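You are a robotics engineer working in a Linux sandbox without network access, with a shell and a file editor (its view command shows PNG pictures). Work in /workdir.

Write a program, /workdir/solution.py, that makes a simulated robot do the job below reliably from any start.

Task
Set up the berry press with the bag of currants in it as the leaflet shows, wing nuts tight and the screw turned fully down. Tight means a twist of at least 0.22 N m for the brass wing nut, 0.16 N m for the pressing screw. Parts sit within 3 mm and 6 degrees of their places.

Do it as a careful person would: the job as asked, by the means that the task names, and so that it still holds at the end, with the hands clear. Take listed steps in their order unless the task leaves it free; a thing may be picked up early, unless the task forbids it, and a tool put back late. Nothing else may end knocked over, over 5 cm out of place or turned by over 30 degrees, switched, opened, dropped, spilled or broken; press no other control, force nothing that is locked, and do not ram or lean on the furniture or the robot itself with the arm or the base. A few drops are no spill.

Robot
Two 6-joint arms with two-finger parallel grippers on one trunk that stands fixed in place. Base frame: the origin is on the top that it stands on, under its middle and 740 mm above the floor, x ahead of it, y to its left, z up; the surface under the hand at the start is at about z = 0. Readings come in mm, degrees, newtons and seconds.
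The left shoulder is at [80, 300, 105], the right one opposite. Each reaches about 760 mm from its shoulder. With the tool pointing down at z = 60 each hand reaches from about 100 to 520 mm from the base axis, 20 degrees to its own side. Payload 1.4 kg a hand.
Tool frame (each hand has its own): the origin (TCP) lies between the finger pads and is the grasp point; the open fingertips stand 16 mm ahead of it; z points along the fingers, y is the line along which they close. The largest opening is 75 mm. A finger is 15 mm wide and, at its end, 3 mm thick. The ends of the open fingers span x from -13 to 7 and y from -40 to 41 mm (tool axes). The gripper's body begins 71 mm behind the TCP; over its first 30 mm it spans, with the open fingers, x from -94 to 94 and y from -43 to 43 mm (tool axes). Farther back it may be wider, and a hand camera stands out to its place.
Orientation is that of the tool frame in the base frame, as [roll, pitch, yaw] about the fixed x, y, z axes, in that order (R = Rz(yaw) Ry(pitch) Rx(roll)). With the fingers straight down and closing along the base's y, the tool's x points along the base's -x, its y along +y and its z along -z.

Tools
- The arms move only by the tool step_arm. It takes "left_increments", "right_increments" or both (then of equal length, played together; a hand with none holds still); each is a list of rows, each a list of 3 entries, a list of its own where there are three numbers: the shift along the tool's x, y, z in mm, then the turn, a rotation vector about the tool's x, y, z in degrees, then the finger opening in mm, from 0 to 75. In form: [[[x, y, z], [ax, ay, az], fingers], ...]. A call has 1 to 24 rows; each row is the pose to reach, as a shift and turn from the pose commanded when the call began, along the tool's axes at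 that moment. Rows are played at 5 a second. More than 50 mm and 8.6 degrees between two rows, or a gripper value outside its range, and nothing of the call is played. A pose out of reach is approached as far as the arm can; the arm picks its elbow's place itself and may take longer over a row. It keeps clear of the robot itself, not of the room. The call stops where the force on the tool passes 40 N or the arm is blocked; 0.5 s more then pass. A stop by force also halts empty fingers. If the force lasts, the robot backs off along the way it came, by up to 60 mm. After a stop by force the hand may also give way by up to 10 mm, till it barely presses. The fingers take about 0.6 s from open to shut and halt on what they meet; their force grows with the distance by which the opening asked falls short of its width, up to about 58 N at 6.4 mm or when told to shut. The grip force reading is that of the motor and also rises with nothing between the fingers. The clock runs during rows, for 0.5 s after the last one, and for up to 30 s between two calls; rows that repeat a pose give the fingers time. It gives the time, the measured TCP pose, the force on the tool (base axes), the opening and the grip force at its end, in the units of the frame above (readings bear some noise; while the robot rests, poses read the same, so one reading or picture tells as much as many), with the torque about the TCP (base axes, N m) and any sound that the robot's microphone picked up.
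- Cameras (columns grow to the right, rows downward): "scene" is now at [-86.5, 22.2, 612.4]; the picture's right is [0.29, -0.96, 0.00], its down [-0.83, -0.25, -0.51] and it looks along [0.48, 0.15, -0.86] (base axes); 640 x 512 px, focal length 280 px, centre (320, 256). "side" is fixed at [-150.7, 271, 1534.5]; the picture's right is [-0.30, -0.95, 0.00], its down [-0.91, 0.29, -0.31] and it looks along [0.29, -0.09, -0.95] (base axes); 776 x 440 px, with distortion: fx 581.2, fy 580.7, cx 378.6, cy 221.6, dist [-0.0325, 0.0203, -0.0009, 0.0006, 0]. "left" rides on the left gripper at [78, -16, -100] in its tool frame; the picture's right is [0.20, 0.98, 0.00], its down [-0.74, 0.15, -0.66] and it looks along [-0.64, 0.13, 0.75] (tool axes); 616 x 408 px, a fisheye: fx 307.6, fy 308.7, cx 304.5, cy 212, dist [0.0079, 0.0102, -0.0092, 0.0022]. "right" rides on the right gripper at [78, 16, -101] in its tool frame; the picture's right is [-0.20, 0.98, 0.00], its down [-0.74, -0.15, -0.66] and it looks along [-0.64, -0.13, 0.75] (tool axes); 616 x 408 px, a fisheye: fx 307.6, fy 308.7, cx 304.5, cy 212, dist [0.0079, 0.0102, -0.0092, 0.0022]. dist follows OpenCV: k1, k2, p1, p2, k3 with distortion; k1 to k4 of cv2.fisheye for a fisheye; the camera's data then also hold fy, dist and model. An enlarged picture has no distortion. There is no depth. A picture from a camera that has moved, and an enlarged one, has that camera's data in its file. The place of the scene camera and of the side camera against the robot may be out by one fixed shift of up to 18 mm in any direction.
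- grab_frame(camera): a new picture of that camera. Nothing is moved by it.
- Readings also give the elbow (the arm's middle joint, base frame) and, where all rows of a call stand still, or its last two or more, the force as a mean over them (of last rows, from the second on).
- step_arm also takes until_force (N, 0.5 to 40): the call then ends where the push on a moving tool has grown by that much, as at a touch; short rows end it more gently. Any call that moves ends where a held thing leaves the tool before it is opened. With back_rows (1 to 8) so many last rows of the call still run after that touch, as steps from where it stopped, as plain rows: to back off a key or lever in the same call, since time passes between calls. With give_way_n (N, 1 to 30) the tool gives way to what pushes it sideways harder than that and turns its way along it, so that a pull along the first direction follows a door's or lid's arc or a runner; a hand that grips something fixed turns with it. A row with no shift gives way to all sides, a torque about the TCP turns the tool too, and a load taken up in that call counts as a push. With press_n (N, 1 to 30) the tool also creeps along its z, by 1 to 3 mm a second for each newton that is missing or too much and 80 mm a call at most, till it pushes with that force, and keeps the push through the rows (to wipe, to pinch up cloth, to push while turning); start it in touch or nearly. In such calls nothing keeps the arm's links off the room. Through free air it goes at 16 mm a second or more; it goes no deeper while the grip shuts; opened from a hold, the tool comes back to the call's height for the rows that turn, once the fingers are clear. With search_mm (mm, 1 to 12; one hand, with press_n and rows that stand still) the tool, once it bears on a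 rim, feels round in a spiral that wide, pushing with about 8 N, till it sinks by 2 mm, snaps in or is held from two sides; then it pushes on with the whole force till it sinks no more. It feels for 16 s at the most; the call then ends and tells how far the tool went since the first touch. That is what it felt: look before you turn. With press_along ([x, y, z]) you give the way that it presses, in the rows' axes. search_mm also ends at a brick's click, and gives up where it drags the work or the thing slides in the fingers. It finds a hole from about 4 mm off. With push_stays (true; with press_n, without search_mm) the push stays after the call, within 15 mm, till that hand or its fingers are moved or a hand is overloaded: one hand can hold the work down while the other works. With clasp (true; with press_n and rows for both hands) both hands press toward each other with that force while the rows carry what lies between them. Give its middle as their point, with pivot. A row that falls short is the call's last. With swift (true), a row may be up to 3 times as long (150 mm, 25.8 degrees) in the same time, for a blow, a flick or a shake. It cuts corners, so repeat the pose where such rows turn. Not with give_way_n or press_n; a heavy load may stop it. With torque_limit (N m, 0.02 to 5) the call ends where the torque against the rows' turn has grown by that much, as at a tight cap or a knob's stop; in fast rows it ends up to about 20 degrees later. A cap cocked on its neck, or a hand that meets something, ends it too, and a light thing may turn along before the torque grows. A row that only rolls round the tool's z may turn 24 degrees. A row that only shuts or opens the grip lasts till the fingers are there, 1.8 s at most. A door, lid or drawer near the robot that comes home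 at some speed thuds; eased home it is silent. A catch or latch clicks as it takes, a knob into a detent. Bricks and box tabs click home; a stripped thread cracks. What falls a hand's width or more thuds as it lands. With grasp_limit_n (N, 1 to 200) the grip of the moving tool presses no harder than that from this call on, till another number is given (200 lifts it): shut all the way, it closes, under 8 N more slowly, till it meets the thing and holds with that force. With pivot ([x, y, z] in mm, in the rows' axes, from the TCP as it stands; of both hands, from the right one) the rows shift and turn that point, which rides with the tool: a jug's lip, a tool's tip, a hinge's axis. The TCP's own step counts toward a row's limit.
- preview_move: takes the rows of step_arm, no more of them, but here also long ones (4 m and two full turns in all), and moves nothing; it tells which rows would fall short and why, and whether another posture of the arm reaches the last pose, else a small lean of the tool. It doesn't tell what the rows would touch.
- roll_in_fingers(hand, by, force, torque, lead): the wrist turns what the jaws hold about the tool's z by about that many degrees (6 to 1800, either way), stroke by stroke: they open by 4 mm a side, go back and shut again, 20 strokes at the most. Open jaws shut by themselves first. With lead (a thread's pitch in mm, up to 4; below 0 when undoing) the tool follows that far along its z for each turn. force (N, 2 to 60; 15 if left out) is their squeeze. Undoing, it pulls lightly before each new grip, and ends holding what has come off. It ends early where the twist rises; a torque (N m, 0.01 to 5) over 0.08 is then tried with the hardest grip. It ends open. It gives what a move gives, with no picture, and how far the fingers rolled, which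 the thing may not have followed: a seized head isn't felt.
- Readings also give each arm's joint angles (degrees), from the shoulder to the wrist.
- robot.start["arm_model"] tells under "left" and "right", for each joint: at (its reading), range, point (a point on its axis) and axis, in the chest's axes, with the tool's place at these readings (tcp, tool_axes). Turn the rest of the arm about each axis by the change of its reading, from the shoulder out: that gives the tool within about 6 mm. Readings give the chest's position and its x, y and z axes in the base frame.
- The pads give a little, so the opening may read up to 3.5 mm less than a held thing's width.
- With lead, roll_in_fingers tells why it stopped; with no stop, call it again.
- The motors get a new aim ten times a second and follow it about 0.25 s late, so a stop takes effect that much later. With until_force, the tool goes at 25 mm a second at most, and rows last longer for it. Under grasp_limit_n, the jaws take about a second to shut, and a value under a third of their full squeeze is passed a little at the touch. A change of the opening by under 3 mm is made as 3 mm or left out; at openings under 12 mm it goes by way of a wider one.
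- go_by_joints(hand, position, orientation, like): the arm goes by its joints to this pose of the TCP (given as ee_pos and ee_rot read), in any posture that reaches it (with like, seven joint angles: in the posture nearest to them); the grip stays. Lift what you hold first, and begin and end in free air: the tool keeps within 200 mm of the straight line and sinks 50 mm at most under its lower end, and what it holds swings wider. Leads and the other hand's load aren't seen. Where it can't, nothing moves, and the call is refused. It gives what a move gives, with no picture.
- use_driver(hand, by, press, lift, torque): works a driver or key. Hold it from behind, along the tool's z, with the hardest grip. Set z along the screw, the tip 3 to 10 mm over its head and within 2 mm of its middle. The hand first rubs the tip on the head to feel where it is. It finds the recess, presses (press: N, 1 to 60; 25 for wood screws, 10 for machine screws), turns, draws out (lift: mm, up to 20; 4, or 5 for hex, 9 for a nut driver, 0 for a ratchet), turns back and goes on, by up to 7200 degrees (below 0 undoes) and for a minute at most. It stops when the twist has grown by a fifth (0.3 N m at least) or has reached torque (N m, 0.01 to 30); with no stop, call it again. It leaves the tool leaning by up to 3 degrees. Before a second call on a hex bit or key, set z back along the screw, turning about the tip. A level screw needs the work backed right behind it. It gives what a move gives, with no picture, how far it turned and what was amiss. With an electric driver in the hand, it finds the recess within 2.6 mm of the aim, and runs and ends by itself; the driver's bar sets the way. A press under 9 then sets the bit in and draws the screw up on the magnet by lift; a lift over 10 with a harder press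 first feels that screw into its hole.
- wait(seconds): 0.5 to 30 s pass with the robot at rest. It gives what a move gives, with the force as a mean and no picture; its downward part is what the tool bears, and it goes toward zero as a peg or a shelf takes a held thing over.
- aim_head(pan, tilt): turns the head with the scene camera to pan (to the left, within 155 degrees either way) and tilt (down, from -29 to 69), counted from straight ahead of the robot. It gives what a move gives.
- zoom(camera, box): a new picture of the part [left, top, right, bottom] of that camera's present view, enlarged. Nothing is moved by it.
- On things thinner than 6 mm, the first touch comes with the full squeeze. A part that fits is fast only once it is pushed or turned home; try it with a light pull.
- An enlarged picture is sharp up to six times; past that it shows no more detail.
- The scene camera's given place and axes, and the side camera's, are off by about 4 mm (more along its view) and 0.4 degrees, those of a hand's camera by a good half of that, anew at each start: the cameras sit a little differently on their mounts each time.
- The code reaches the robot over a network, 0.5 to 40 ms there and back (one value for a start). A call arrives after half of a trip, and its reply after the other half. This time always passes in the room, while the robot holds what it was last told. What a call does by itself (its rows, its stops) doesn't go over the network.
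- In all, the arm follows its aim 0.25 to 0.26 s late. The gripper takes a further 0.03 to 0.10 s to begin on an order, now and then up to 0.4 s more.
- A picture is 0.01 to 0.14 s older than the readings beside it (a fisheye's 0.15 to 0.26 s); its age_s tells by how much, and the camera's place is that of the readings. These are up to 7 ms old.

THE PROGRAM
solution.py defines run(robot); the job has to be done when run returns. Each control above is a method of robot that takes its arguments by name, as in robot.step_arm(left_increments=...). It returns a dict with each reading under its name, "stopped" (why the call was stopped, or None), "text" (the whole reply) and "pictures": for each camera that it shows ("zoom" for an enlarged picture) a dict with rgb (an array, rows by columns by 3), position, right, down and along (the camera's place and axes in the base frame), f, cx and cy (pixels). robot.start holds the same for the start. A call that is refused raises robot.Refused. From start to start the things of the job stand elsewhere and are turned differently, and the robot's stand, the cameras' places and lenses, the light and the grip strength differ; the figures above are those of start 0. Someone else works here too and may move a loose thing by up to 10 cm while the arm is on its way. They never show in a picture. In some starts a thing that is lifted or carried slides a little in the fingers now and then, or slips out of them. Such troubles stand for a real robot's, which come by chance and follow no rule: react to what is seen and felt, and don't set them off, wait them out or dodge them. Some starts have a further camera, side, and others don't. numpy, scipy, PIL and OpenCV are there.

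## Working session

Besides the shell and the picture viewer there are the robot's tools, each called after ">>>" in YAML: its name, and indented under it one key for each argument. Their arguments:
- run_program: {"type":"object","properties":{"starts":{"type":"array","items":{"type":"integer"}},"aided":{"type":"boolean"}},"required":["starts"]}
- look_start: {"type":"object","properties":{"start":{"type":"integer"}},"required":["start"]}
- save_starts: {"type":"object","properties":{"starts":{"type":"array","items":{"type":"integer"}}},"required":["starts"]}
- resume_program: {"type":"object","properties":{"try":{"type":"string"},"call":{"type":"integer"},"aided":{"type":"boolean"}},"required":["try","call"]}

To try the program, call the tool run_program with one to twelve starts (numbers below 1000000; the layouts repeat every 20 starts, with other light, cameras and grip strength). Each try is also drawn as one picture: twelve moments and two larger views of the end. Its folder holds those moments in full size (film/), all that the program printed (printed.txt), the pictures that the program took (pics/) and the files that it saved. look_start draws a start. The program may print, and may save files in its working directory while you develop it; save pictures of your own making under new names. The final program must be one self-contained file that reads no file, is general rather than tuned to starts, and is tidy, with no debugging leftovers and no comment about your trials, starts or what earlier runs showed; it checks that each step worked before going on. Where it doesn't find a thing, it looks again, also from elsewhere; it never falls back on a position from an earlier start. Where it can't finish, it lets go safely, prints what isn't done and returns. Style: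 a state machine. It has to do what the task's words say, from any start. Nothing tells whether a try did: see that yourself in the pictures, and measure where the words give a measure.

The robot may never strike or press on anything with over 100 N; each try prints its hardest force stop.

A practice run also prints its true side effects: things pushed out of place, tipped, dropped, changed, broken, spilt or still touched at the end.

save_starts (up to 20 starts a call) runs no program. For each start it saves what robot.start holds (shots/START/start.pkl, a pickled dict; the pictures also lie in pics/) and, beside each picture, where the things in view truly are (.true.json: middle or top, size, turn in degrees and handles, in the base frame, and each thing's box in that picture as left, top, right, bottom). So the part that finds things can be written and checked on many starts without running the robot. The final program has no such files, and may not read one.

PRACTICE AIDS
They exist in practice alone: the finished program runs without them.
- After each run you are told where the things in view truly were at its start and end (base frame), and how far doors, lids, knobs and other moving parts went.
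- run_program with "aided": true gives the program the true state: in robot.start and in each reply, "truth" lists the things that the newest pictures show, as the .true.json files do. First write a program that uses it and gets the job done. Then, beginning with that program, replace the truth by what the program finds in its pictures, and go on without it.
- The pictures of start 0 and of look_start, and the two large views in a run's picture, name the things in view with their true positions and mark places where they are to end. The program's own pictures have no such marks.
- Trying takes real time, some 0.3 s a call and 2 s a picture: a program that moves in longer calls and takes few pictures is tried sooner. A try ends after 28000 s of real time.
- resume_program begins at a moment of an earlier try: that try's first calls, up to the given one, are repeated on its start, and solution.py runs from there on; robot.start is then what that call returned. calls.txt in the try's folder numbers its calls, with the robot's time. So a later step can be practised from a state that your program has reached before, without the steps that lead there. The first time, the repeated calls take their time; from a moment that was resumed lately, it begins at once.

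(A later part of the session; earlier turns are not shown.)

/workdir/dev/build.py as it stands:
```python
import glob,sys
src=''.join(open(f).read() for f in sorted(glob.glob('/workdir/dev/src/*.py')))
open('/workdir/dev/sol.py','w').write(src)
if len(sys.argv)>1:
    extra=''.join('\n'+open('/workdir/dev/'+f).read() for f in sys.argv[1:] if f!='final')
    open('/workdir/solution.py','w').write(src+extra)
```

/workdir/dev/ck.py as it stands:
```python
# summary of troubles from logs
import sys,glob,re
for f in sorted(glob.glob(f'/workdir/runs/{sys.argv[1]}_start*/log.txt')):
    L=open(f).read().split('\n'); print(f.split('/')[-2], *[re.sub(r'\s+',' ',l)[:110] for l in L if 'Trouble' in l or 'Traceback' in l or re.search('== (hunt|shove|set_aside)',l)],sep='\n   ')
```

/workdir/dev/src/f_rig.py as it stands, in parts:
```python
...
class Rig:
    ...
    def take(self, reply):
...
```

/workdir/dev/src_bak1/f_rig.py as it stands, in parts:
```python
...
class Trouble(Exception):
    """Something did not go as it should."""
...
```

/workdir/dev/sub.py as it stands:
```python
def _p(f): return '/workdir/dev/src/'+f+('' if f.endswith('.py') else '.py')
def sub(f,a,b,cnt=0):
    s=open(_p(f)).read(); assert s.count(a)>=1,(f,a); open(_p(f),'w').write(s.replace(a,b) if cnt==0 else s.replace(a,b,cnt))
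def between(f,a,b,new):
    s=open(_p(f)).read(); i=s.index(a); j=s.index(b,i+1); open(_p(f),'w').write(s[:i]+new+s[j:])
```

>>> run_program:
  starts: [91]
  aided: true

```text
start 91: the program ran to its end; ended at 1 s after 4 calls; force stops 0; side effects: none; picture: runs/049_start91/film.png
truly, at the start (base frame, mm): wooden drain grid middle [507.0, 290.0, 8.0], turned -93.0 degrees; stave basket half middle [140.0, 121.0, 45.0], turned -76.0 degrees; stave basket half middle [263.0, 377.0, 45.0], turned 37.0 degrees; brass-headed pin middle [245.0, -342.0, 47.0], turned -97.0 degrees; brass-headed pin middle [239.0, -398.0, 47.0], turned -97.0 degrees; tied bag of currants middle [441.0, 137.0, 37.0], turned -139.0 degrees; green pressing disc middle [297.0, -232.0, 14.0], turned -120.0 degrees; green yoke middle [459.0, -333.0, 9.0], turned -97.0 degrees; brass wing nut middle [139.0, -426.0, 11.0], turned -7.0 degrees; brass wing nut middle [289.0, -468.0, 11.0], turned -131.0 degrees; pressing screw middle [115.0, -90.0, 10.0], turned -92.0 degrees; pin holder middle [280.0, -375.0, 20.0], turned -97.0 degrees; must basin middle [640.0, 480.0, 43.0], turned -90.0 degrees; berry press leaflet middle [637.0, -40.0, 133.0], turned -86.0 degrees
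truly, at the end (base frame, mm): wooden drain grid middle [507.0, 290.0, 8.0], turned -93.0 degrees; stave basket half middle [140.0, 121.0, 45.0], turned -76.0 degrees; stave basket half middle [263.0, 377.0, 45.0], turned 37.0 degrees; brass-headed pin middle [245.0, -342.0, 47.0], turned -97.0 degrees; brass-headed pin middle [239.0, -398.0, 47.0], turned -97.0 degrees; tied bag of currants middle [441.0, 137.0, 37.0], turned -139.0 degrees; green pressing disc middle [297.0, -232.0, 14.0], turned -120.0 degrees; green yoke middle [459.0, -333.0, 9.0], turned -97.0 degrees; brass wing nut middle [139.0, -426.0, 11.0], turned -7.0 degrees; brass wing nut middle [289.0, -468.0, 11.0], turned -131.0 degrees; pressing screw middle [115.0, -90.0, 10.0], turned -92.0 degrees; pin holder middle [280.0, -375.0, 20.0], turned -97.0 degrees; must basin middle [640.0, 480.0, 43.0], turned -90.0 degrees; berry press leaflet middle [637.0, -40.0, 133.0], turned -86.0 degrees
```

```bash
cd /workdir/dev && python3 build.py x_dev.py; cd /workdir && python3 - <<'E'
import cv2,glob,numpy as np
fs=sorted(glob.glob('runs/049_start91/pics/*_zoom.png')); print(fs)
cv2.imwrite('m.png',cv2.resize(np.hstack([cv2.imread(f) for f in fs]),None,fx=1.4,fy=1.4,interpolation=cv2.INTER_CUBIC))
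E
```

```text
['runs/049_start91/pics/003_zoom.png', 'runs/049_start91/pics/004_zoom.png']
```

View /workdir/m.png

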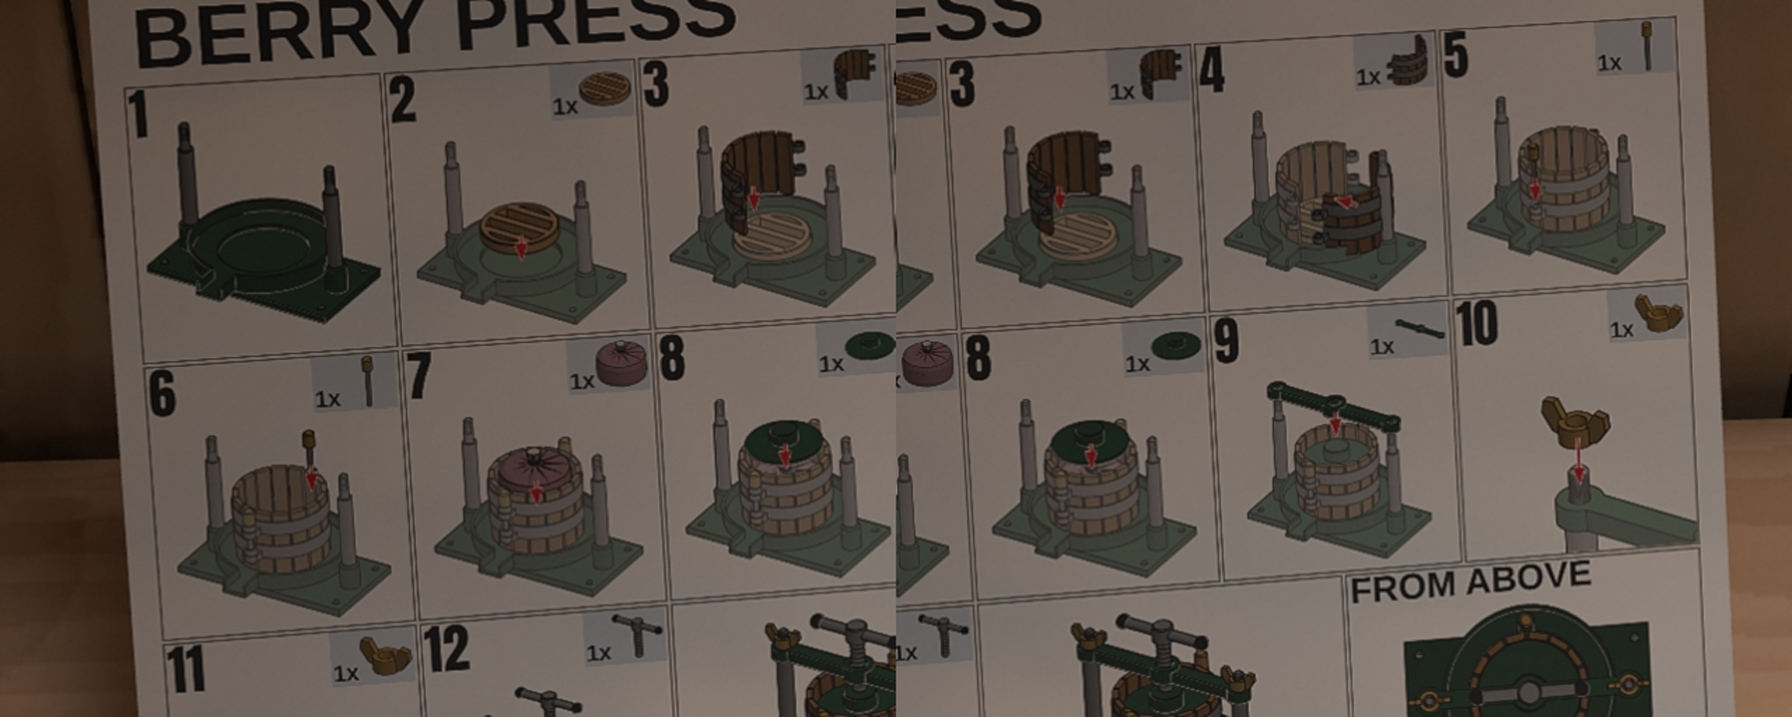

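```bash
cd /workdir/dev && python3 build.py final && python3 unused.py; awk 'length>120{print FILENAME": "FNR}' /workdir/solution.py; wc /workdir/solution.py; python3 -m pyflakes /workdir/solution.py 2>&1 | head; grep -n -i "open(\|pickle\|json\|truth\|debug\|trial\|start [0-9]\|print(\|sleep\|import " /workdir/solution.py; grep -n "#" /workdir/solution.py | head -60; sed -n 1,40p /workdir/solution.py
```

```text
  2714  15581 133923 /workdir/solution.py
python3.13: No module named pyflakes
8:import itertools
9:from collections import Counter
10:from dataclasses import dataclass, field, replace
11:from functools import cache, cached_property
13:import cv2
14:import numpy as np
15:from scipy.linalg import block_diag
16:from scipy.sparse.csgraph import dijkstra
17:from scipy.spatial import ConvexHull, cKDTree
18:from scipy.spatial.transform import Rotation
2060:        print(f"{self.title}: {trouble}")
2710:        print("Not done: " + ", ".join(undone) if undone else "The press is set up.")
20:# ---------------------------------------------------------------------------------- poses
84:# ---------------------------------------------------------------------------------- the arms
187:# ---------------------------------------------------------------------------------- shapes
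433:# ---------------------------------------------------------------------------------- pictures
764:# ---------------------------------------------------------------------------------- the belief
943:# ---------------------------------------------------------------------------------- planning
1469:# ---------------------------------------------------------------------------------- the robot
1627:# ---------------------------------------------------------------------------------- seeing
1933:# ---------------------------------------------------------------------------------- the leaflet
2010:# ---------------------------------------------------------------------------------- the job
2070:    # ---- finding things
2196:    # ---- choosing a move
2284:    # ---- picking up
2333:    # ---- putting down
2432:    # ---- checking
2488:    # ---- turning the nuts
2596:    # ---- turning the screw
2651:    # ---- when something has gone wrong, and at the end
"""Set up the berry press with its bag of currants, in the order of the leaflet.

The things are found by matching models of their edges to the cameras' pictures. One Kalman
filter holds their places together with the errors of both arms and of the cameras. A planner
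picks the hand, the grasp and the way, and a state machine works through the leaflet and checks
each step before it goes on. Lengths are in mm and angles in degrees.
"""
import itertools
from collections import Counter
from dataclasses import dataclass, field, replace
from functools import cache, cached_property

import cv2
import numpy as np
from scipy.linalg import block_diag
from scipy.sparse.csgraph import dijkstra
from scipy.spatial import ConvexHull, cKDTree
from scipy.spatial.transform import Rotation

# ---------------------------------------------------------------------------------- poses

X, Y, Z = range(3)
HERE = np.eye(4)


def shift(x=0.0, y=0.0, z=0.0):
    x, y, z = np.broadcast_arrays(x, y, z)
    pose = np.zeros(x.shape + (4, 4)) + HERE
    pose[..., :3, 3] = np.stack([x, y, z], -1)
    return pose


def turn(axis, degrees):
    angle = np.radians(degrees)
    pose = np.zeros(np.shape(angle) + (4, 4)) + HERE
    i, j = (axis + 1) % 3, (axis + 2) % 3
    pose[..., i, i] = pose[..., j, j] = np.cos(angle)
    pose[..., j, i] = np.sin(angle)
    pose[..., i, j] = -pose[..., j, i]
    return pose
```

```bash
cd /workdir/dev && cat src/f_rig.py
```

```text
# ---------------------------------------------------------------------------------- the robot

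ROW_SHIFT, ROW_TURN, ROWS_PER_CALL, ROWS_PER_SECOND = 48, 8.3, 24, 5


class Rig:
    """The robot's controls. It keeps each tool's commanded pose, its aim, and gives the readings to the belief."""

    def __init__(self, robot, belief):
        self.robot, self.belief = robot, belief
        self.reply, self.read, self.gap = None, {}, {}
        self.asked_gap = dict.fromkeys(SIDE, WIDE_OPEN)
        self.take(robot.start)
        self.aim = dict(self.read)
        self.view = Picture("scene", robot.start["pictures"]["scene"])

    def take(self, reply):
        self.reply = reply
        for hand in SIDE:
            pose = shift(*reply[hand + "_ee_pos"])
            pose[:3, :3] = Rotation.from_euler("xyz", reply[hand + "_ee_rot"], degrees=True).as_matrix()
            self.read[hand], self.gap[hand] = pose, reply[hand + "_finger_gap"]
            joints = solve(shoulder(hand), pose)
            if np.isfinite(joints).all():
                self.belief.moved(hand, joints)
        return reply

    def force(self, hand):
        return np.array(self.reply[hand + "_ft_force"])

    def play(self, hand, ends, limits=(ROW_SHIFT, ROW_TURN), **options):
        """Command tool poses, given as the readings would give them. Returns why it stopped, or None."""
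        if not np.isfinite(ends).all():
            raise Trouble("a pose is out of reach")
        poses = [self.aim[hand]]
        for end in ends:
            step = untwist(inv(poses[-1]) @ end)
            count = int((norm(step.reshape(2, 3)) / limits).max()) + 1
            poses += list(poses[-1] @ twist(np.linspace(0, 1, count + 1)[1:, None] * step))
        for first in range(1, len(poses), ROWS_PER_CALL):
            some = np.array(poses[first:first + ROWS_PER_CALL])
            steps = untwist(inv(self.aim[hand]) @ some).tolist()
            rows = [[step[:3], step[3:], float(self.asked_gap[hand])] for step in steps]
            try:
                self.take(self.robot.step_arm(**{hand + "_increments": rows}, **options))
            except self.robot.Refused as refusal:
                raise Trouble(f"a move was refused: {refusal}") from refusal
            lost = self.reply["stopped"] or "out of reach" in self.reply["text"]
            self.aim[hand] = self.read[hand] if lost else some[-1]
            if self.reply["stopped"]:
                return self.reply["stopped"]
        return None

    def travel(self, hand, waypoints, strides):
        """Move through free air along straight lines in joint space, by so many mm a row."""
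        self.aim[hand], poses = self.read[hand], []
        for (start, end), stride in zip(itertools.pairwise([self.belief.joints[hand], *waypoints]), strides):
            fine = links(shoulder(hand), np.linspace(start, end, 60))[-1]
            moves = untwist(inv(fine[:-1]) @ fine[1:])
            sizes = np.maximum(norm(moves[:, :3]) / stride, norm(moves[:, 3:]) / min(ROW_TURN, stride / 3))
            rows = np.r_[0, np.cumsum(sizes + 1e-9)]
            shares = np.interp(np.linspace(0, rows[-1], int(1.05 * rows[-1]) + 2)[1:], rows, np.linspace(0, 1, 60))
            poses += list(links(shoulder(hand), start + shares[:, None] * (end - start))[-1])
        stopped = self.play(hand, poses + poses[-1:])
        if stopped:
            raise Trouble(f"the {hand} arm was stopped: {stopped}")
        self.settle(hand)

    def go(self, hand, joints, above_all=False):
        """Move to these joint readings by a way that is clear for the arm and for what it holds."""
        held = self.belief.held_by(hand)
        load = apply(self.belief.relative(held, hand), kind_of(held).shape.cloud(7)) if held else None
        gap = self.gap[hand] if held else self.asked_gap[hand]
        route = joint_room(joints) > 0 and Room(self.belief, hand, above_all=above_all).route(joints, gap, load)
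        if not route:
            raise Trouble(f"there is no clear way for the {hand} arm")
        out, across, back = route
        strides = [13] * len(out) + [30 if held else ROW_SHIFT] * len(across) + [13] * len(back)
        self.travel(hand, out + across + back, strides)

    def parked(self, hand):
        return norm(self.belief.joints[hand] - park_joints(hand)) < 10

    def park(self, hand):
        if not self.parked(hand):
            self.go(hand, park_joints(hand), True)

    def readings_for(self, hand, tools):
        return links(shoulder(hand), self.belief.joints_for(hand, tools))[-1]

    def offset(self, hand):
        """Where the tool truly is, less where it is read to be."""
        return self.belief.pose(hand)[:3, 3] - self.read[hand][:3, 3]

    def settle(self, hand, trust=0.45):
        """In free air, where the tool rests shows where its command aims, but for the scatter of friction."""
        error = untwist(inv(self.aim[hand]) @ self.read[hand])
        self.aim[hand] = self.aim[hand] @ twist(np.interp(norm(error[:3]), (1, 4), (trust, 0.85)) * error)

    def line(self, hand, ends, speed, **options):
        """Move the aim in straight lines to one pose or several. Returns why it stopped, or None."""
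        return self.play(hand, np.reshape(ends, (-1, 4, 4)).repeat(2, 0), (speed / ROWS_PER_SECOND, 5), **options)

    def glide(self, hand, tool, speed=60, hop=0):
        """Bring the tool to a pose close by, through free air.

        Coming down on it from a hop leaves the joints' friction as it is on the further way down.
        """
        stopped = self.line(hand, self.readings_for(hand, shift(z=[hop, 0] if hop else [0]) @ tool), speed)
        if stopped:
            raise Trouble(f"the {hand} arm was stopped: {stopped}")
        self.settle(hand, 0.85 if hop else 0.55)

    def nudge(self, hand, offset, speed=30, **options):
        """Shift the aim, whatever the tool touches. Returns why it stopped, or None."""
        return self.line(hand, shift(*offset) @ self.aim[hand], speed, **options)

    def feel(self, hand):
        """Bear down on the rim that the load stands on, and feel round for the hole."""
        self.relax(hand)
        self.play(hand, [self.aim[hand]] * 4, press_n=6, search_mm=3, press_along=(-self.aim[hand][2, :3]).tolist())
        self.aim[hand] = self.read[hand]

    def relax(self, hand):
        """Stop pushing: take the aim back to where the tool is."""
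        if norm(self.aim[hand][:3, 3] - self.read[hand][:3, 3]) > 1.5:
            self.line(hand, self.read[hand], 30)

    def grip(self, hand, gap, rows=1, **options):
        self.asked_gap[hand] = gap
        self.play(hand, [self.aim[hand]] * rows, **options)
        return self.gap[hand]

    def pause(self, seconds):
        self.take(self.robot.wait(seconds=seconds))

    def picture(self, camera):
        return Picture(camera, self.robot.grab_frame(camera=camera)["pictures"][camera])

    def close_up(self, point, radius):
        """An enlarged picture of the scene camera round a point. The head turns there if need be."""
        def frame():
            centre = apply(inv(self.belief.eye(self.view)), [point])[0]
            pixels = self.view.project(centre + radius * np.vstack([np.eye(3), -np.eye(3)]))
            return pixels.min(0), pixels.max(0)

        if not self.view.shows(np.array(frame()), 0).all():
            ray = np.array(point) - (0, 0, self.view.stated[2, 3])
            pan, tilt = np.degrees([np.arctan2(ray[1], ray[0] + 80), np.arctan2(-ray[2], norm(ray[:2]) + 80)])
            self.take(self.robot.aim_head(pan=float(pan), tilt=float(min(tilt, 66))))
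            self.view = self.picture("scene")
        low, high = frame()
        size = self.view.size * np.clip(((high - low) / self.view.size).max(), 1 / 6, 1)
        corner = np.clip((low + high - size) / 2, 0, self.view.size - size)
        reply = self.robot.zoom(camera="scene", box=[*corner.tolist(), *(corner + size).tolist()])
        return Picture("scene", reply["pictures"]["zoom"])
```

```bash
cd /workdir/dev && grep -n "except\|try:" src/*.py; grep -n "class Trouble" -A3 src/*.py; grep -l "Traceback" /workdir/runs/0*/log.txt /workdir/runs/0*/printed.txt 2>/dev/null | tr '\n' ' '; for f in $(grep -l "Traceback" /workdir/runs/0[2-4]*/log.txt); do echo $f; grep -E "^[A-Za-z.]*Error" $f | tail -1; done
```

```text
src/e_planner.py:296:    symmetry: np.ndarray
src/e_planner.py:462:    entry: float = 0
src/f_rig.py:46:            try:
src/f_rig.py:48:            except self.robot.Refused as refusal:
src/g_eyes.py:150:        quality, sigmas, match = max(matches, key=lambda entry: entry[0])
src/i_job.py:47:            try:
src/i_job.py:49:            except Trouble as trouble:
src/e_planner.py:11:class Trouble(Exception):
src/e_planner.py-12-    """Something did not go as it should."""
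src/e_planner.py-13-
src/e_planner.py-14-
/workdir/runs/007_start10/log.txt /workdir/runs/007_start3/log.txt /workdir/runs/009_start3/log.txt /workdir/runs/017_start7/log.txt /workdir/runs/025_start7/log.txt /workdir/runs/026_start7/log.txt /workdir/runs/048_start91/printed.txt /workdir/runs/025_start7/log.txt
RuntimeError: end of experiment
/workdir/runs/026_start7/log.txt
RuntimeError: end of experiment
```

```bash
cd /workdir/dev && cat src/d_belief.py
```

```text
# ---------------------------------------------------------------------------------- the belief

ON_TOP = np.array([1, 1, 0, 0, 0, 1])
ARM_WANDER = np.array([0.9, 0.9, 0.9, 0.25, 0.25, 0.25])


@dataclass
class Place:
    """A thing's pose is its parent's, then the pivot, an uncertain twist about it, and the remainder."""
    parent: str
    pivot: np.ndarray
    remainder: np.ndarray


class Belief:
    """A Kalman filter over the errors of the arms and cameras and the places of the things.

    Methods that take a state also take a stack of states, which gives their derivatives.
    """

    def __init__(self):
        self.state, self.covariance = np.zeros(0), np.zeros((0, 0))
        self.slots, self.places, self.joints, self.last_seen = {}, {}, {}, {}
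        self.define("head shift", [11, 11, 11])
        self.define("head mount", [3, 3, 5, 0.4, 0.4, 0.4])
        for hand in SIDE:
            self.define(hand + " base", [4, 4, 4, 0.8, 0.8, 0.8], [0, 0, -3, 0, -0.8, 0])
            self.define(hand + " zeros", [1.5, 1.5, 1.5, 2.2, 2.2, 2.2])
            self.define(hand + " sag", [0, 0.06, 0.06, 0.3, 0.5, 0], [0, 0.1, 0.07, 0.4, 0.7, 0])
            self.define(hand + " wander", ARM_WANDER)
            self.define(hand + " mount", [1.8, 1.8, 3.5, 0.25, 0.25, 0.25])

    def define(self, key, sigmas, mean=0):
        if key not in self.slots:
            self.slots[key] = slice(len(self.state), len(self.state) + len(sigmas))
            self.state = np.pad(self.state, (0, len(sigmas)))
            self.covariance = np.pad(self.covariance, (0, len(sigmas)))
        slot = self.slots[key]
        self.state[slot] = mean
        self.covariance[slot] = self.covariance[:, slot] = 0
        self.loosen(key, sigmas)

    def loosen(self, key, sigmas):
        self.covariance[self.slots[key], self.slots[key]] += np.diag(np.square(sigmas))

    def loosen_along(self, name, way):
        step = np.r_[way, 0, 0, 0]
        self.covariance[self.slots[name], self.slots[name]] += np.outer(step, step)

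    def value(self, key, state=None):
        return (self.state if state is None else state)[..., self.slots[key]]

    def moved(self, hand, joints):
        """Take an arm's new joint readings. What was known of its small errors fades as it moves."""
        travel = norm(joints - self.joints.get(hand, joints))
        self.joints[hand] = joints
        if travel > 0.02:
            kept, slot = np.exp(-(travel + 1.5) / 30), self.slots[hand + " wander"]
            self.state[slot] *= kept
            self.covariance[slot] *= kept
            self.covariance[:, slot] *= kept
            self.loosen(hand + " wander", ARM_WANDER * np.sqrt(1 - kept ** 2))

    def base(self, hand, state=None):
        return shoulder(hand) @ shift(z=-105) @ twist(self.value(hand + " base", state)) @ shift(z=105)

    def joint_errors(self, hand, joints, state=None):
        return self.value(hand + " zeros", state) + self.value(hand + " sag", state) * gravity_torques(joints)

    def frames(self, hand, joints=None, state=None):
        """Where an arm's links and tool truly are at these joint readings."""
        joints = self.joints[hand] if joints is None else joints
        frames = links(self.base(hand, state), joints + self.joint_errors(hand, joints, state))
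        return frames[:-1] + [frames[-1] @ twist(self.value(hand + " wander", state))]

    def joints_for(self, hand, tool):
        """The joint readings at which the tool truly is at a pose."""
        true = solve(self.base(hand), tool @ inv(twist(self.value(hand + " wander"))))
        return true - self.joint_errors(hand, true - self.joint_errors(hand, true))

    def pose(self, name, state=None):
        """The pose of a hand's tool or of a thing, in the base frame."""
        if name == "table":
            return HERE
        if name in SIDE:
            return self.frames(name, state=state)[-1]
        place = self.places[name]
        return self.pose(place.parent, state) @ place.pivot @ twist(self.value(name, state)) @ place.remainder

    def relative(self, name, other):
        return inv(self.pose(other)) @ self.pose(name)

    def middle(self, name):
        return apply(self.pose(name), [kind_of(name).shape.centre])[0]

    @property
    def missing(self):
        return [name for name in THINGS if name not in self.places]

    def forget(self, name):
        """Drop a thing and what stands in it, noting where it was."""
        gone = {other: self.middle(other) for other, place in self.places.items() if name in (other, place.parent)}
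        self.last_seen.update(gone)
        for other in gone:
            del self.places[other]

    def held_by(self, hand):
        return next((name for name, place in self.places.items() if place.parent == hand), None)

    def eye(self, picture, state=None):
        """The true pose of the camera that has just taken this picture."""
        camera = picture.camera
        if camera == "scene":
            error = shift(*np.moveaxis(self.value("head shift", state), -1, 0))
            return error @ picture.stated @ twist(self.value("head mount", state))
        mount = inv(links(shoulder(camera), self.joints[camera])[-1]) @ picture.stated
        return self.pose(camera, state) @ mount @ twist(self.value(camera + " mount", state))

    def linearise(self, function):
        """A pose that depends on the state, and the derivative of its twist."""
        pose = function(self.state)
        varied = function(self.state + 1e-3 * np.eye(len(self.state)))
        return pose, untwist(inv(pose) @ varied).T / 1e-3

    def put(self, name, parent, pose, sigmas, about=None):
        """Start afresh with a thing at a pose on its parent, uncertain about a pivot in the parent's axes."""
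        pivot = shift(*apply(pose, [kind_of(name).shape.centre])[0]) if about is None else about
        self.places[name] = Place(parent, pivot, inv(pivot) @ pose)
        self.define(name, sigmas)

    def hand_on(self, name, parent, pose, kept, sigmas, about=None):
        """Give a thing a new parent. The twist from this pose on it is kept in part, and else settles to zero."""
        pivot = shift(*pose[:3, 3]) if about is None else about
        place = Place(parent, pivot, inv(pivot) @ pose)

        def offset(state):
            return untwist(inv(self.pose(parent, state) @ pivot) @ self.pose(name, state) @ inv(place.remainder)) * kept

        mean, slot = offset(self.state), self.slots[name]
        change = np.eye(len(self.state))
        change[slot] = (offset(self.state + 1e-3 * change) - mean).T / 1e-3
        self.state[slot], self.covariance = mean, change @ self.covariance @ change.T
        self.places[name] = place
        self.loosen(name, sigmas)

    def tie(self, name, other, point, play):
        """Take it that a thing stands upright over a point of another, but for so much play in shift and tilt."""
        middle, rows = shift(*kind_of(name).shape.centre), [0, 1, 3, 4]
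        pose, slopes = self.linearise(lambda state: inv(self.pose(other, state)) @ self.pose(name, state) @ middle)
        miss = untwist(inv(pose) @ shift(*point, pose[2, 3]) @ turn(Z, yaw_of(pose)))
        self.observe(slopes[rows], miss[rows], np.diag(np.square(play)))

    def observe(self, slopes, miss, noise):
        gain = np.linalg.solve(slopes @ self.covariance @ slopes.T + noise, slopes @ self.covariance).T
        self.state = self.state + gain @ miss
        self.covariance = self.covariance - gain @ slopes @ self.covariance
        self.covariance = (self.covariance + self.covariance.T) / 2


class Surroundings:
    """The other things, by which to judge where one thing can be."""

    def __init__(self, belief, name, without=()):
        self.points = kind_of(name).shape.cloud(kind_of(name).shape.radius / 10)
        self.tree = cKDTree(np.vstack([apply(belief.pose(other), kind_of(other).shape.cloud(3))
                                       for other in belief.places if other not in (name, *without)] + [MAST.cloud(8)]))

    def near(self, pose, distance):
        return self.tree.query(apply(pose, self.points), distance_upper_bound=distance)[0] < distance

    def admit(self, pose):
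        return self.near(pose, 5).mean() < 0.2

    def support(self, pose, tolerance):
        """Whether the thing's middle is over what it touches."""
        points = apply(pose, self.points)
        touching = points[self.near(pose, tolerance) | (points[:, 2] < tolerance)] - points.mean(0)
        return (touching @ turn(Z, np.arange(0, 360, 30))[:, :3, 0].T).max(0, initial=-np.inf).min() > -tolerance / 2
```

```bash
cd /workdir/dev && python3 - <<'E'
from sub import *
sub('f_rig.py','''            try:
                self.take(self.robot.step_arm(**{hand + "_increments": rows}, **options))
            except self.robot.Refused as refusal:
                raise Trouble(f"a move was refused: {refusal}") from refusal
''','''            self.take(self.robot.step_arm(**{hand + "_increments": rows}, **options))
''',1)
sub('i_job.py','''            except Trouble as trouble:
''','''            except (Trouble, self.rig.robot.Refused, np.linalg.LinAlgError) as trouble:
''',1)
E
./cf; python3 build.py x_dev.py
```

```text
(no output)
```

>>> run_program:
  starts: [100,101,102,103,104,105]

```text
start 100: the program ran to its end; ended at 1263 s after 888 calls; force stops 0; side effects: none; picture: runs/050_start100/film.png
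truly, at the start (base frame, mm): wooden drain grid middle [413.0, 452.0, 8.0], turned -98.0 degrees; stave basket half middle [258.0, 351.0, 45.0], turned 93.0 degrees; stave basket half middle [253.0, 495.0, 45.0], turned 85.0 degrees; brass-headed pin middle [248.0, -223.0, 47.0], turned -80.0 degrees; brass-headed pin middle [258.0, -279.0, 47.0], turned -80.0 degrees; tied bag of currants middle [484.0, 250.0, 37.0], turned 4.0 degrees; green pressing disc middle [298.0, -83.0, 14.0], turned 94.0 degrees; green yoke middle [535.0, -211.0, 9.0], turned -88.0 degrees; brass wing nut middle [68.0, -123.0, 11.0], turned 105.0 degrees; brass wing nut middle [414.0, -279.0, 11.0], turned 6.0 degrees; pressing screw middle [510.0, -7.0, 10.0], turned -31.0 degrees; pin holder middle [291.0, -245.0, 20.0], turned -80.0 degrees; berry press leaflet middle [703.0, 104.0, 133.0], turned -90.0 degrees
truly, at the end (base frame, mm): wooden drain grid middle [349.0, 150.0, 38.0], turned 92.0 degrees; stave basket half middle [351.0, 122.0, 81.0], turned 90.0 degrees; stave basket half middle [350.0, 176.0, 81.0], turned -90.0 degrees; brass-headed pin middle [279.0, 149.0, 94.0], turned -37.0 degrees; brass-headed pin middle [422.0, 149.0, 94.0], turned -35.0 degrees; tied bag of currants middle [349.0, 150.0, 83.0], turned 6.0 degrees; green pressing disc middle [351.0, 150.0, 112.0], turned 114.0 degrees; green yoke middle [350.0, 150.0, 153.0], turned -89.0 degrees; brass wing nut middle [350.0, 250.0, 169.0], turned -113.0 degrees; brass wing nut middle [350.0, 50.0, 169.0], turned 32.0 degrees; pressing screw middle [350.0, 150.0, 170.0], turned 101.0 degrees
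The press is set up.
done 11 {} {'left half': 2, 'right half': 1, 'front pin': 1, 'disc': 1, 'yoke': 1} sim 1263 wall 1850 calls 888 rss 479

start 101: the program ran to its end; ended at 223 s after 144 calls; force stops 0; side effects: none; picture: runs/050_start101/film.png
truly, at the start (base frame, mm): wooden drain grid middle [420.0, 304.0, 8.0], turned 31.0 degrees; stave basket half middle [144.0, 147.0, 45.0], turned 106.0 degrees; stave basket half middle [402.0, 134.0, 45.0], turned -75.0 degrees; brass-headed pin middle [223.0, -505.0, 47.0], turned -54.0 degrees; brass-headed pin middle [256.0, -550.0, 47.0], turned -54.0 degrees; tied bag of currants middle [443.0, -2.0, 37.0], turned 99.0 degrees; green pressing disc middle [216.0, -331.0, 14.0], turned -101.0 degrees; green yoke middle [412.0, -374.0, 9.0], turned -76.0 degrees; brass wing nut middle [184.0, -67.0, 11.0], turned -86.0 degrees; brass wing nut middle [144.0, -160.0, 11.0], turned -130.0 degrees; pressing screw middle [208.0, -235.0, 11.0], turned 177.0 degrees; berry press leaflet middle [627.0, -193.0, 133.0], turned -92.0 degrees; pin holder middle [270.0, -505.0, 20.0], turned -54.0 degrees; must basin middle [640.0, 380.0, 43.0], turned -90.0 degrees
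truly, at the end (base frame, mm): wooden drain grid middle [300.0, -99.0, 38.0], turned -90.0 degrees; stave basket half middle [217.0, 94.0, 34.0], turned -112.0 degrees; stave basket half middle [300.0, -73.0, 81.0], turned -90.0 degrees; brass-headed pin middle [223.0, -505.0, 47.0], turned -54.0 degrees; brass-headed pin middle [256.0, -550.0, 47.0], turned -54.0 degrees; tied bag of currants middle [443.0, -2.0, 37.0], turned 99.0 degrees; green pressing disc middle [216.0, -331.0, 14.0], turned -101.0 degrees; green yoke middle [412.0, -374.0, 9.0], turned -76.0 degrees; brass wing nut middle [184.0, -67.0, 11.0], turned -86.0 degrees; brass wing nut middle [144.0, -160.0, 11.0], turned -130.0 degrees; pressing screw middle [208.0, -235.0, 11.0], turned 177.0 degrees
right half: there is no clear way for the right arm
right half: there is no clear way for the right arm
right half: there is no clear way for the right arm
right half: there is no clear way for the right arm
right half: there is no clear way for the right arm
right half: there is no clear way for the right arm
right half: there is no clear way for the right arm
right half: there is no clear way for the right arm
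right half: there is no clear way for the right arm
right half: there is no clear way for the right arm
right half: there is no clear way for the right arm
Not done: right half, front pin, back pin, bag, disc, yoke, left nut, right nut, screw
done 2 {'right half': 11} {} sim 223 wall 315 calls 144 rss 500

start 102: the program ran to its end; ended at 1210 s after 837 calls; force stops 0; side effects: none; picture: runs/050_start102/film.png
truly, at the start (base frame, mm): wooden drain grid middle [334.0, 645.0, 8.0], turned 158.0 degrees; stave basket half middle [243.0, 478.0, 45.0], turned 40.0 degrees; stave basket half middle [166.0, 630.0, 45.0], turned 80.0 degrees; brass-headed pin middle [240.0, -79.0, 47.0], turned -97.0 degrees; brass-headed pin middle [233.0, -134.0, 47.0], turned -97.0 degrees; tied bag of currants middle [518.0, 316.0, 37.0], turned -81.0 degrees; green pressing disc middle [288.0, 42.0, 14.0], turned -19.0 degrees; green yoke middle [418.0, -200.0, 9.0], turned -99.0 degrees; brass wing nut middle [558.0, 195.0, 11.0], turned 147.0 degrees; brass wing nut middle [554.0, -49.0, 11.0], turned -153.0 degrees; pressing screw middle [238.0, -254.0, 10.0], turned 8.0 degrees; pin holder middle [275.0, -111.0, 20.0], turned -97.0 degrees; berry press leaflet middle [716.0, 249.0, 133.0], turned -90.0 degrees
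truly, at the end (base frame, mm): wooden drain grid middle [350.0, 250.0, 38.0], turned 90.0 degrees; stave basket half middle [350.0, 277.0, 81.0], turned -90.0 degrees; stave basket half middle [350.0, 224.0, 81.0], turned 90.0 degrees; brass-headed pin middle [278.0, 250.0, 94.0], turned -46.0 degrees; brass-headed pin middle [423.0, 250.0, 94.0], turned -27.0 degrees; tied bag of currants middle [350.0, 249.0, 83.0], turned -64.0 degrees; green pressing disc middle [351.0, 251.0, 112.0], turned 12.0 degrees; green yoke middle [350.0, 249.0, 153.0], turned -90.0 degrees; brass wing nut middle [350.0, 350.0, 169.0], turned 161.0 degrees; brass wing nut middle [350.0, 150.0, 169.0], turned -130.0 degrees; pressing screw middle [350.0, 249.0, 170.0], turned 131.0 degrees
screw: the screw does not go into its place
The press is set up.
done 11 {'screw': 1} {'right half': 1, 'left half': 1} sim 1210 wall 1736 calls 837 rss 479

start 103: the program ran to its end; ended at 1559 s after 1056 calls; force stops 0; side effects: none; picture: runs/050_start103/film.png
truly, at the start (base frame, mm): wooden drain grid middle [427.0, 254.0, 8.0], turned -73.0 degrees; stave basket half middle [264.0, 232.0, 45.0], turned 56.0 degrees; stave basket half middle [321.0, 458.0, 45.0], turned -28.0 degrees; brass-headed pin middle [192.0, -333.0, 47.0], turned -81.0 degrees; brass-headed pin middle [201.0, -388.0, 47.0], turned -81.0 degrees; tied bag of currants middle [499.0, 80.0, 37.0], turned 71.0 degrees; green pressing disc middle [219.0, -129.0, 14.0], turned -80.0 degrees; green yoke middle [434.0, -194.0, 9.0], turned -106.0 degrees; brass wing nut middle [530.0, -205.0, 11.0], turned -25.0 degrees; brass wing nut middle [207.0, 119.0, 11.0], turned -75.0 degrees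; pressing screw middle [308.0, -379.0, 10.0], turned 11.0 degrees; pin holder middle [234.0, -354.0, 20.0], turned -81.0 degrees; berry press leaflet middle [694.0, 48.0, 133.0], turned -86.0 degrees; must basin middle [690.0, 530.0, 43.0], turned -90.0 degrees
truly, at the end (base frame, mm): wooden drain grid middle [350.0, 51.0, 38.0], turned -90.0 degrees; stave basket half middle [351.0, 24.0, 81.0], turned 90.0 degrees; stave basket half middle [350.0, 76.0, 81.0], turned -89.0 degrees; brass-headed pin middle [423.0, 51.0, 94.0], turned -75.0 degrees; brass-headed pin middle [279.0, 50.0, 94.0], turned 34.0 degrees; tied bag of currants middle [350.0, 50.0, 83.0], turned 72.0 degrees; green pressing disc middle [352.0, 50.0, 112.0], turned -52.0 degrees; green yoke middle [350.0, 50.0, 153.0], turned -90.0 degrees; brass wing nut middle [350.0, -50.0, 169.0], turned -53.0 degrees; brass wing nut middle [350.0, 150.0, 169.0], turned -38.0 degrees; pressing screw middle [350.0, 50.0, 170.0], turned 115.0 degrees
right nut: the right arm was stopped: stopped in row 5 (right hand): the held thing left the tool; the commanded pose is now the measured one
right nut: the fingers shut to 19 mm, not on the nut
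right nut: the fingers shut to 29 mm, not on the nut
right nut: the left arm was stopped: stopped in row 4 (left hand): the held thing left the tool; the commanded pose is now the measured one
right nut: the left arm was stopped: stopped in row 5 (left hand): the held thing left the tool; the commanded pose is now the measured one
Not done: screw
done 11 {'right nut': 5} {'left half': 1, 'bag': 1, 'yoke': 1} sim 1559 wall 2133 calls 1056 rss 483

start 104: the program ran to its end; ended at 1114 s after 777 calls; force stops 0; side effects: none; picture: runs/050_start104/film.png
truly, at the start (base frame, mm): wooden drain grid middle [487.0, 546.0, 8.0], turned 178.0 degrees; stave basket half middle [221.0, 305.0, 45.0], turned 9.0 degrees; stave basket half middle [365.0, 442.0, 45.0], turned 2.0 degrees; brass-headed pin middle [371.0, -158.0, 47.0], turned -111.0 degrees; brass-headed pin middle [351.0, -210.0, 47.0], turned -111.0 degrees; tied bag of currants middle [511.0, 346.0, 37.0], turned 52.0 degrees; green pressing disc middle [130.0, 93.0, 14.0], turned -10.0 degrees; green yoke middle [537.0, -138.0, 9.0], turned 97.0 degrees; brass wing nut middle [474.0, 124.0, 11.0], turned 55.0 degrees; brass wing nut middle [504.0, 198.0, 11.0], turned -128.0 degrees; pressing screw middle [275.0, -49.0, 10.0], turned -175.0 degrees; pin holder middle [396.0, -197.0, 20.0], turned -111.0 degrees; berry press leaflet middle [699.0, 200.0, 133.0], turned -90.0 degrees
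truly, at the end (base frame, mm): wooden drain grid middle [350.0, 200.0, 38.0], turned 90.0 degrees; stave basket half middle [351.0, 174.0, 81.0], turned 90.0 degrees; stave basket half middle [351.0, 226.0, 81.0], turned -90.0 degrees; brass-headed pin middle [279.0, 200.0, 94.0], turned -70.0 degrees; brass-headed pin middle [423.0, 200.0, 94.0], turned -42.0 degrees; tied bag of currants middle [350.0, 200.0, 83.0], turned 53.0 degrees; green pressing disc middle [350.0, 200.0, 112.0], turned 52.0 degrees; green yoke middle [350.0, 199.0, 153.0], turned 90.0 degrees; brass wing nut middle [350.0, 100.0, 169.0], turned -40.0 degrees; brass wing nut middle [350.0, 300.0, 169.0], turned 176.0 degrees; pressing screw middle [350.0, 199.0, 170.0], turned 141.0 degrees
The press is set up.
done 11 {} {} sim 1114 wall 1621 calls 777 rss 451

start 105: the program ran to its end; ended at 1153 s after 771 calls; force stops 0; side effects: none; picture: runs/050_start105/film.png
truly, at the start (base frame, mm): wooden drain grid middle [469.0, 412.0, 8.0], turned -70.0 degrees; stave basket half middle [261.0, 145.0, 45.0], turned -51.0 degrees; stave basket half middle [307.0, 370.0, 45.0], turned -1.0 degrees; brass-headed pin middle [213.0, -395.0, 47.0], turned -94.0 degrees; brass-headed pin middle [209.0, -451.0, 47.0], turned -94.0 degrees; tied bag of currants middle [512.0, 154.0, 37.0], turned -143.0 degrees; green pressing disc middle [134.0, -91.0, 14.0], turned -65.0 degrees; green yoke middle [494.0, -265.0, 9.0], turned 95.0 degrees; brass wing nut middle [486.0, -102.0, 11.0], turned -30.0 degrees; brass wing nut middle [303.0, -555.0, 11.0], turned -66.0 degrees; pressing screw middle [371.0, -282.0, 10.0], turned -28.0 degrees; pin holder middle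 [249.0, -426.0, 20.0], turned -94.0 degrees; must basin middle [690.0, 430.0, 43.0], turned -90.0 degrees; berry press leaflet middle [707.0, -33.0, 133.0], turned -89.0 degrees
truly, at the end (base frame, mm): wooden drain grid middle [349.0, -50.0, 38.0], turned -89.0 degrees; stave basket half middle [350.0, -24.0, 81.0], turned -89.0 degrees; stave basket half middle [350.0, -76.0, 81.0], turned 90.0 degrees; brass-headed pin middle [422.0, -49.0, 94.0], turned -17.0 degrees; brass-headed pin middle [278.0, -50.0, 94.0], turned 16.0 degrees; tied bag of currants middle [349.0, -50.0, 83.0], turned -169.0 degrees; green pressing disc middle [350.0, -49.0, 112.0], turned -79.0 degrees; green yoke middle [349.0, -50.0, 153.0], turned 90.0 degrees; brass wing nut middle [350.0, -150.0, 169.0], turned 20.0 degrees; brass wing nut middle [350.0, 50.0, 169.0], turned 66.0 degrees; pressing screw middle [349.0, -50.0, 170.0], turned 75.0 degrees
The press is set up.
done 11 {} {'left half': 1, 'right half': 1} sim 1153 wall 1601 calls 771 rss 485
```

```bash
cd /workdir/dev && python3 ck.py 050
```

```text
050_start100
   [619 829] == hunt | right nut nut 1 wall 1335
050_start101
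   [123 201] !! Trouble there is no clear way for the right arm
   [125 202] == set_aside | right half half 2 wall 282
   [125 202] !! Trouble there is no clear way for the right arm
   [127 204] == set_aside | right half half 2 wall 286
   [127 204] !! Trouble there is no clear way for the right arm
   [129 206] == set_aside | right half half 2 wall 289
   [129 206] !! Trouble there is no clear way for the right arm
   [131 207] == set_aside | right half half 2 wall 292
   [131 207] !! Trouble there is no clear way for the right arm
   [133 209] == set_aside | right half half 2 wall 295
   [133 209] !! Trouble there is no clear way for the right arm
   [135 210] == set_aside | right half half 2 wall 298
   [135 210] !! Trouble there is no clear way for the right arm
   [137 211] == set_aside | right half half 2 wall 300
   [137 211] !! Trouble there is no clear way for the right arm
   [139 212] == set_aside | right half half 2 wall 303
   [139 212] !! Trouble there is no clear way for the right arm
   [141 213] == set_aside | right half half 2 wall 306
   [141 213] !! Trouble there is no clear way for the right arm
   [141 213] == set_aside | right half half 2 wall 306
   [141 213] !! Trouble there is no clear way for the right arm
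   [141 213] !! Trouble there is no clear way for the right arm
050_start102
   [289 349] == hunt | disc disc wall 575
   [738 1101] !! Trouble the screw does not go into its place
   [740 1103] == set_aside | screw screw wall 1568
050_start103
   [560 758] !! Trouble the right arm was stopped: stopped in row 5 (right hand): the held thing left the tool; t
   [561 760] == hunt | right nut nut 2 wall 1177
   [581 786] !! Trouble the fingers shut to 19 mm, not on the nut
   [586 797] == hunt | right nut nut 2 wall 1217
   [612 840] == hunt | right nut nut 2 wall 1267
   [648 903] == hunt | right nut nut 2 wall 1333
   [665 938] !! Trouble the fingers shut to 29 mm, not on the nut
   [670 948] == hunt | right nut nut 2 wall 1373
   [694 985] == hunt | right nut nut 2 wall 1413
   [723 1038] == hunt | right nut nut 2 wall 1465
   [746 1078] !! Trouble the left arm was stopped: stopped in row 4 (left hand): the held thing left the tool; th
   [747 1080] == hunt | right nut nut 2 wall 1503
   [769 1116] !! Trouble the left arm was stopped: stopped in row 5 (left hand): the held thing left the tool; th
   [770 1118] == hunt | right nut nut 2 wall 1544
050_start104
   [101 155] == hunt | left half half 1 wall 222
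050_start105
   [516 754] == hunt | right nut nut 2 wall 1107
```

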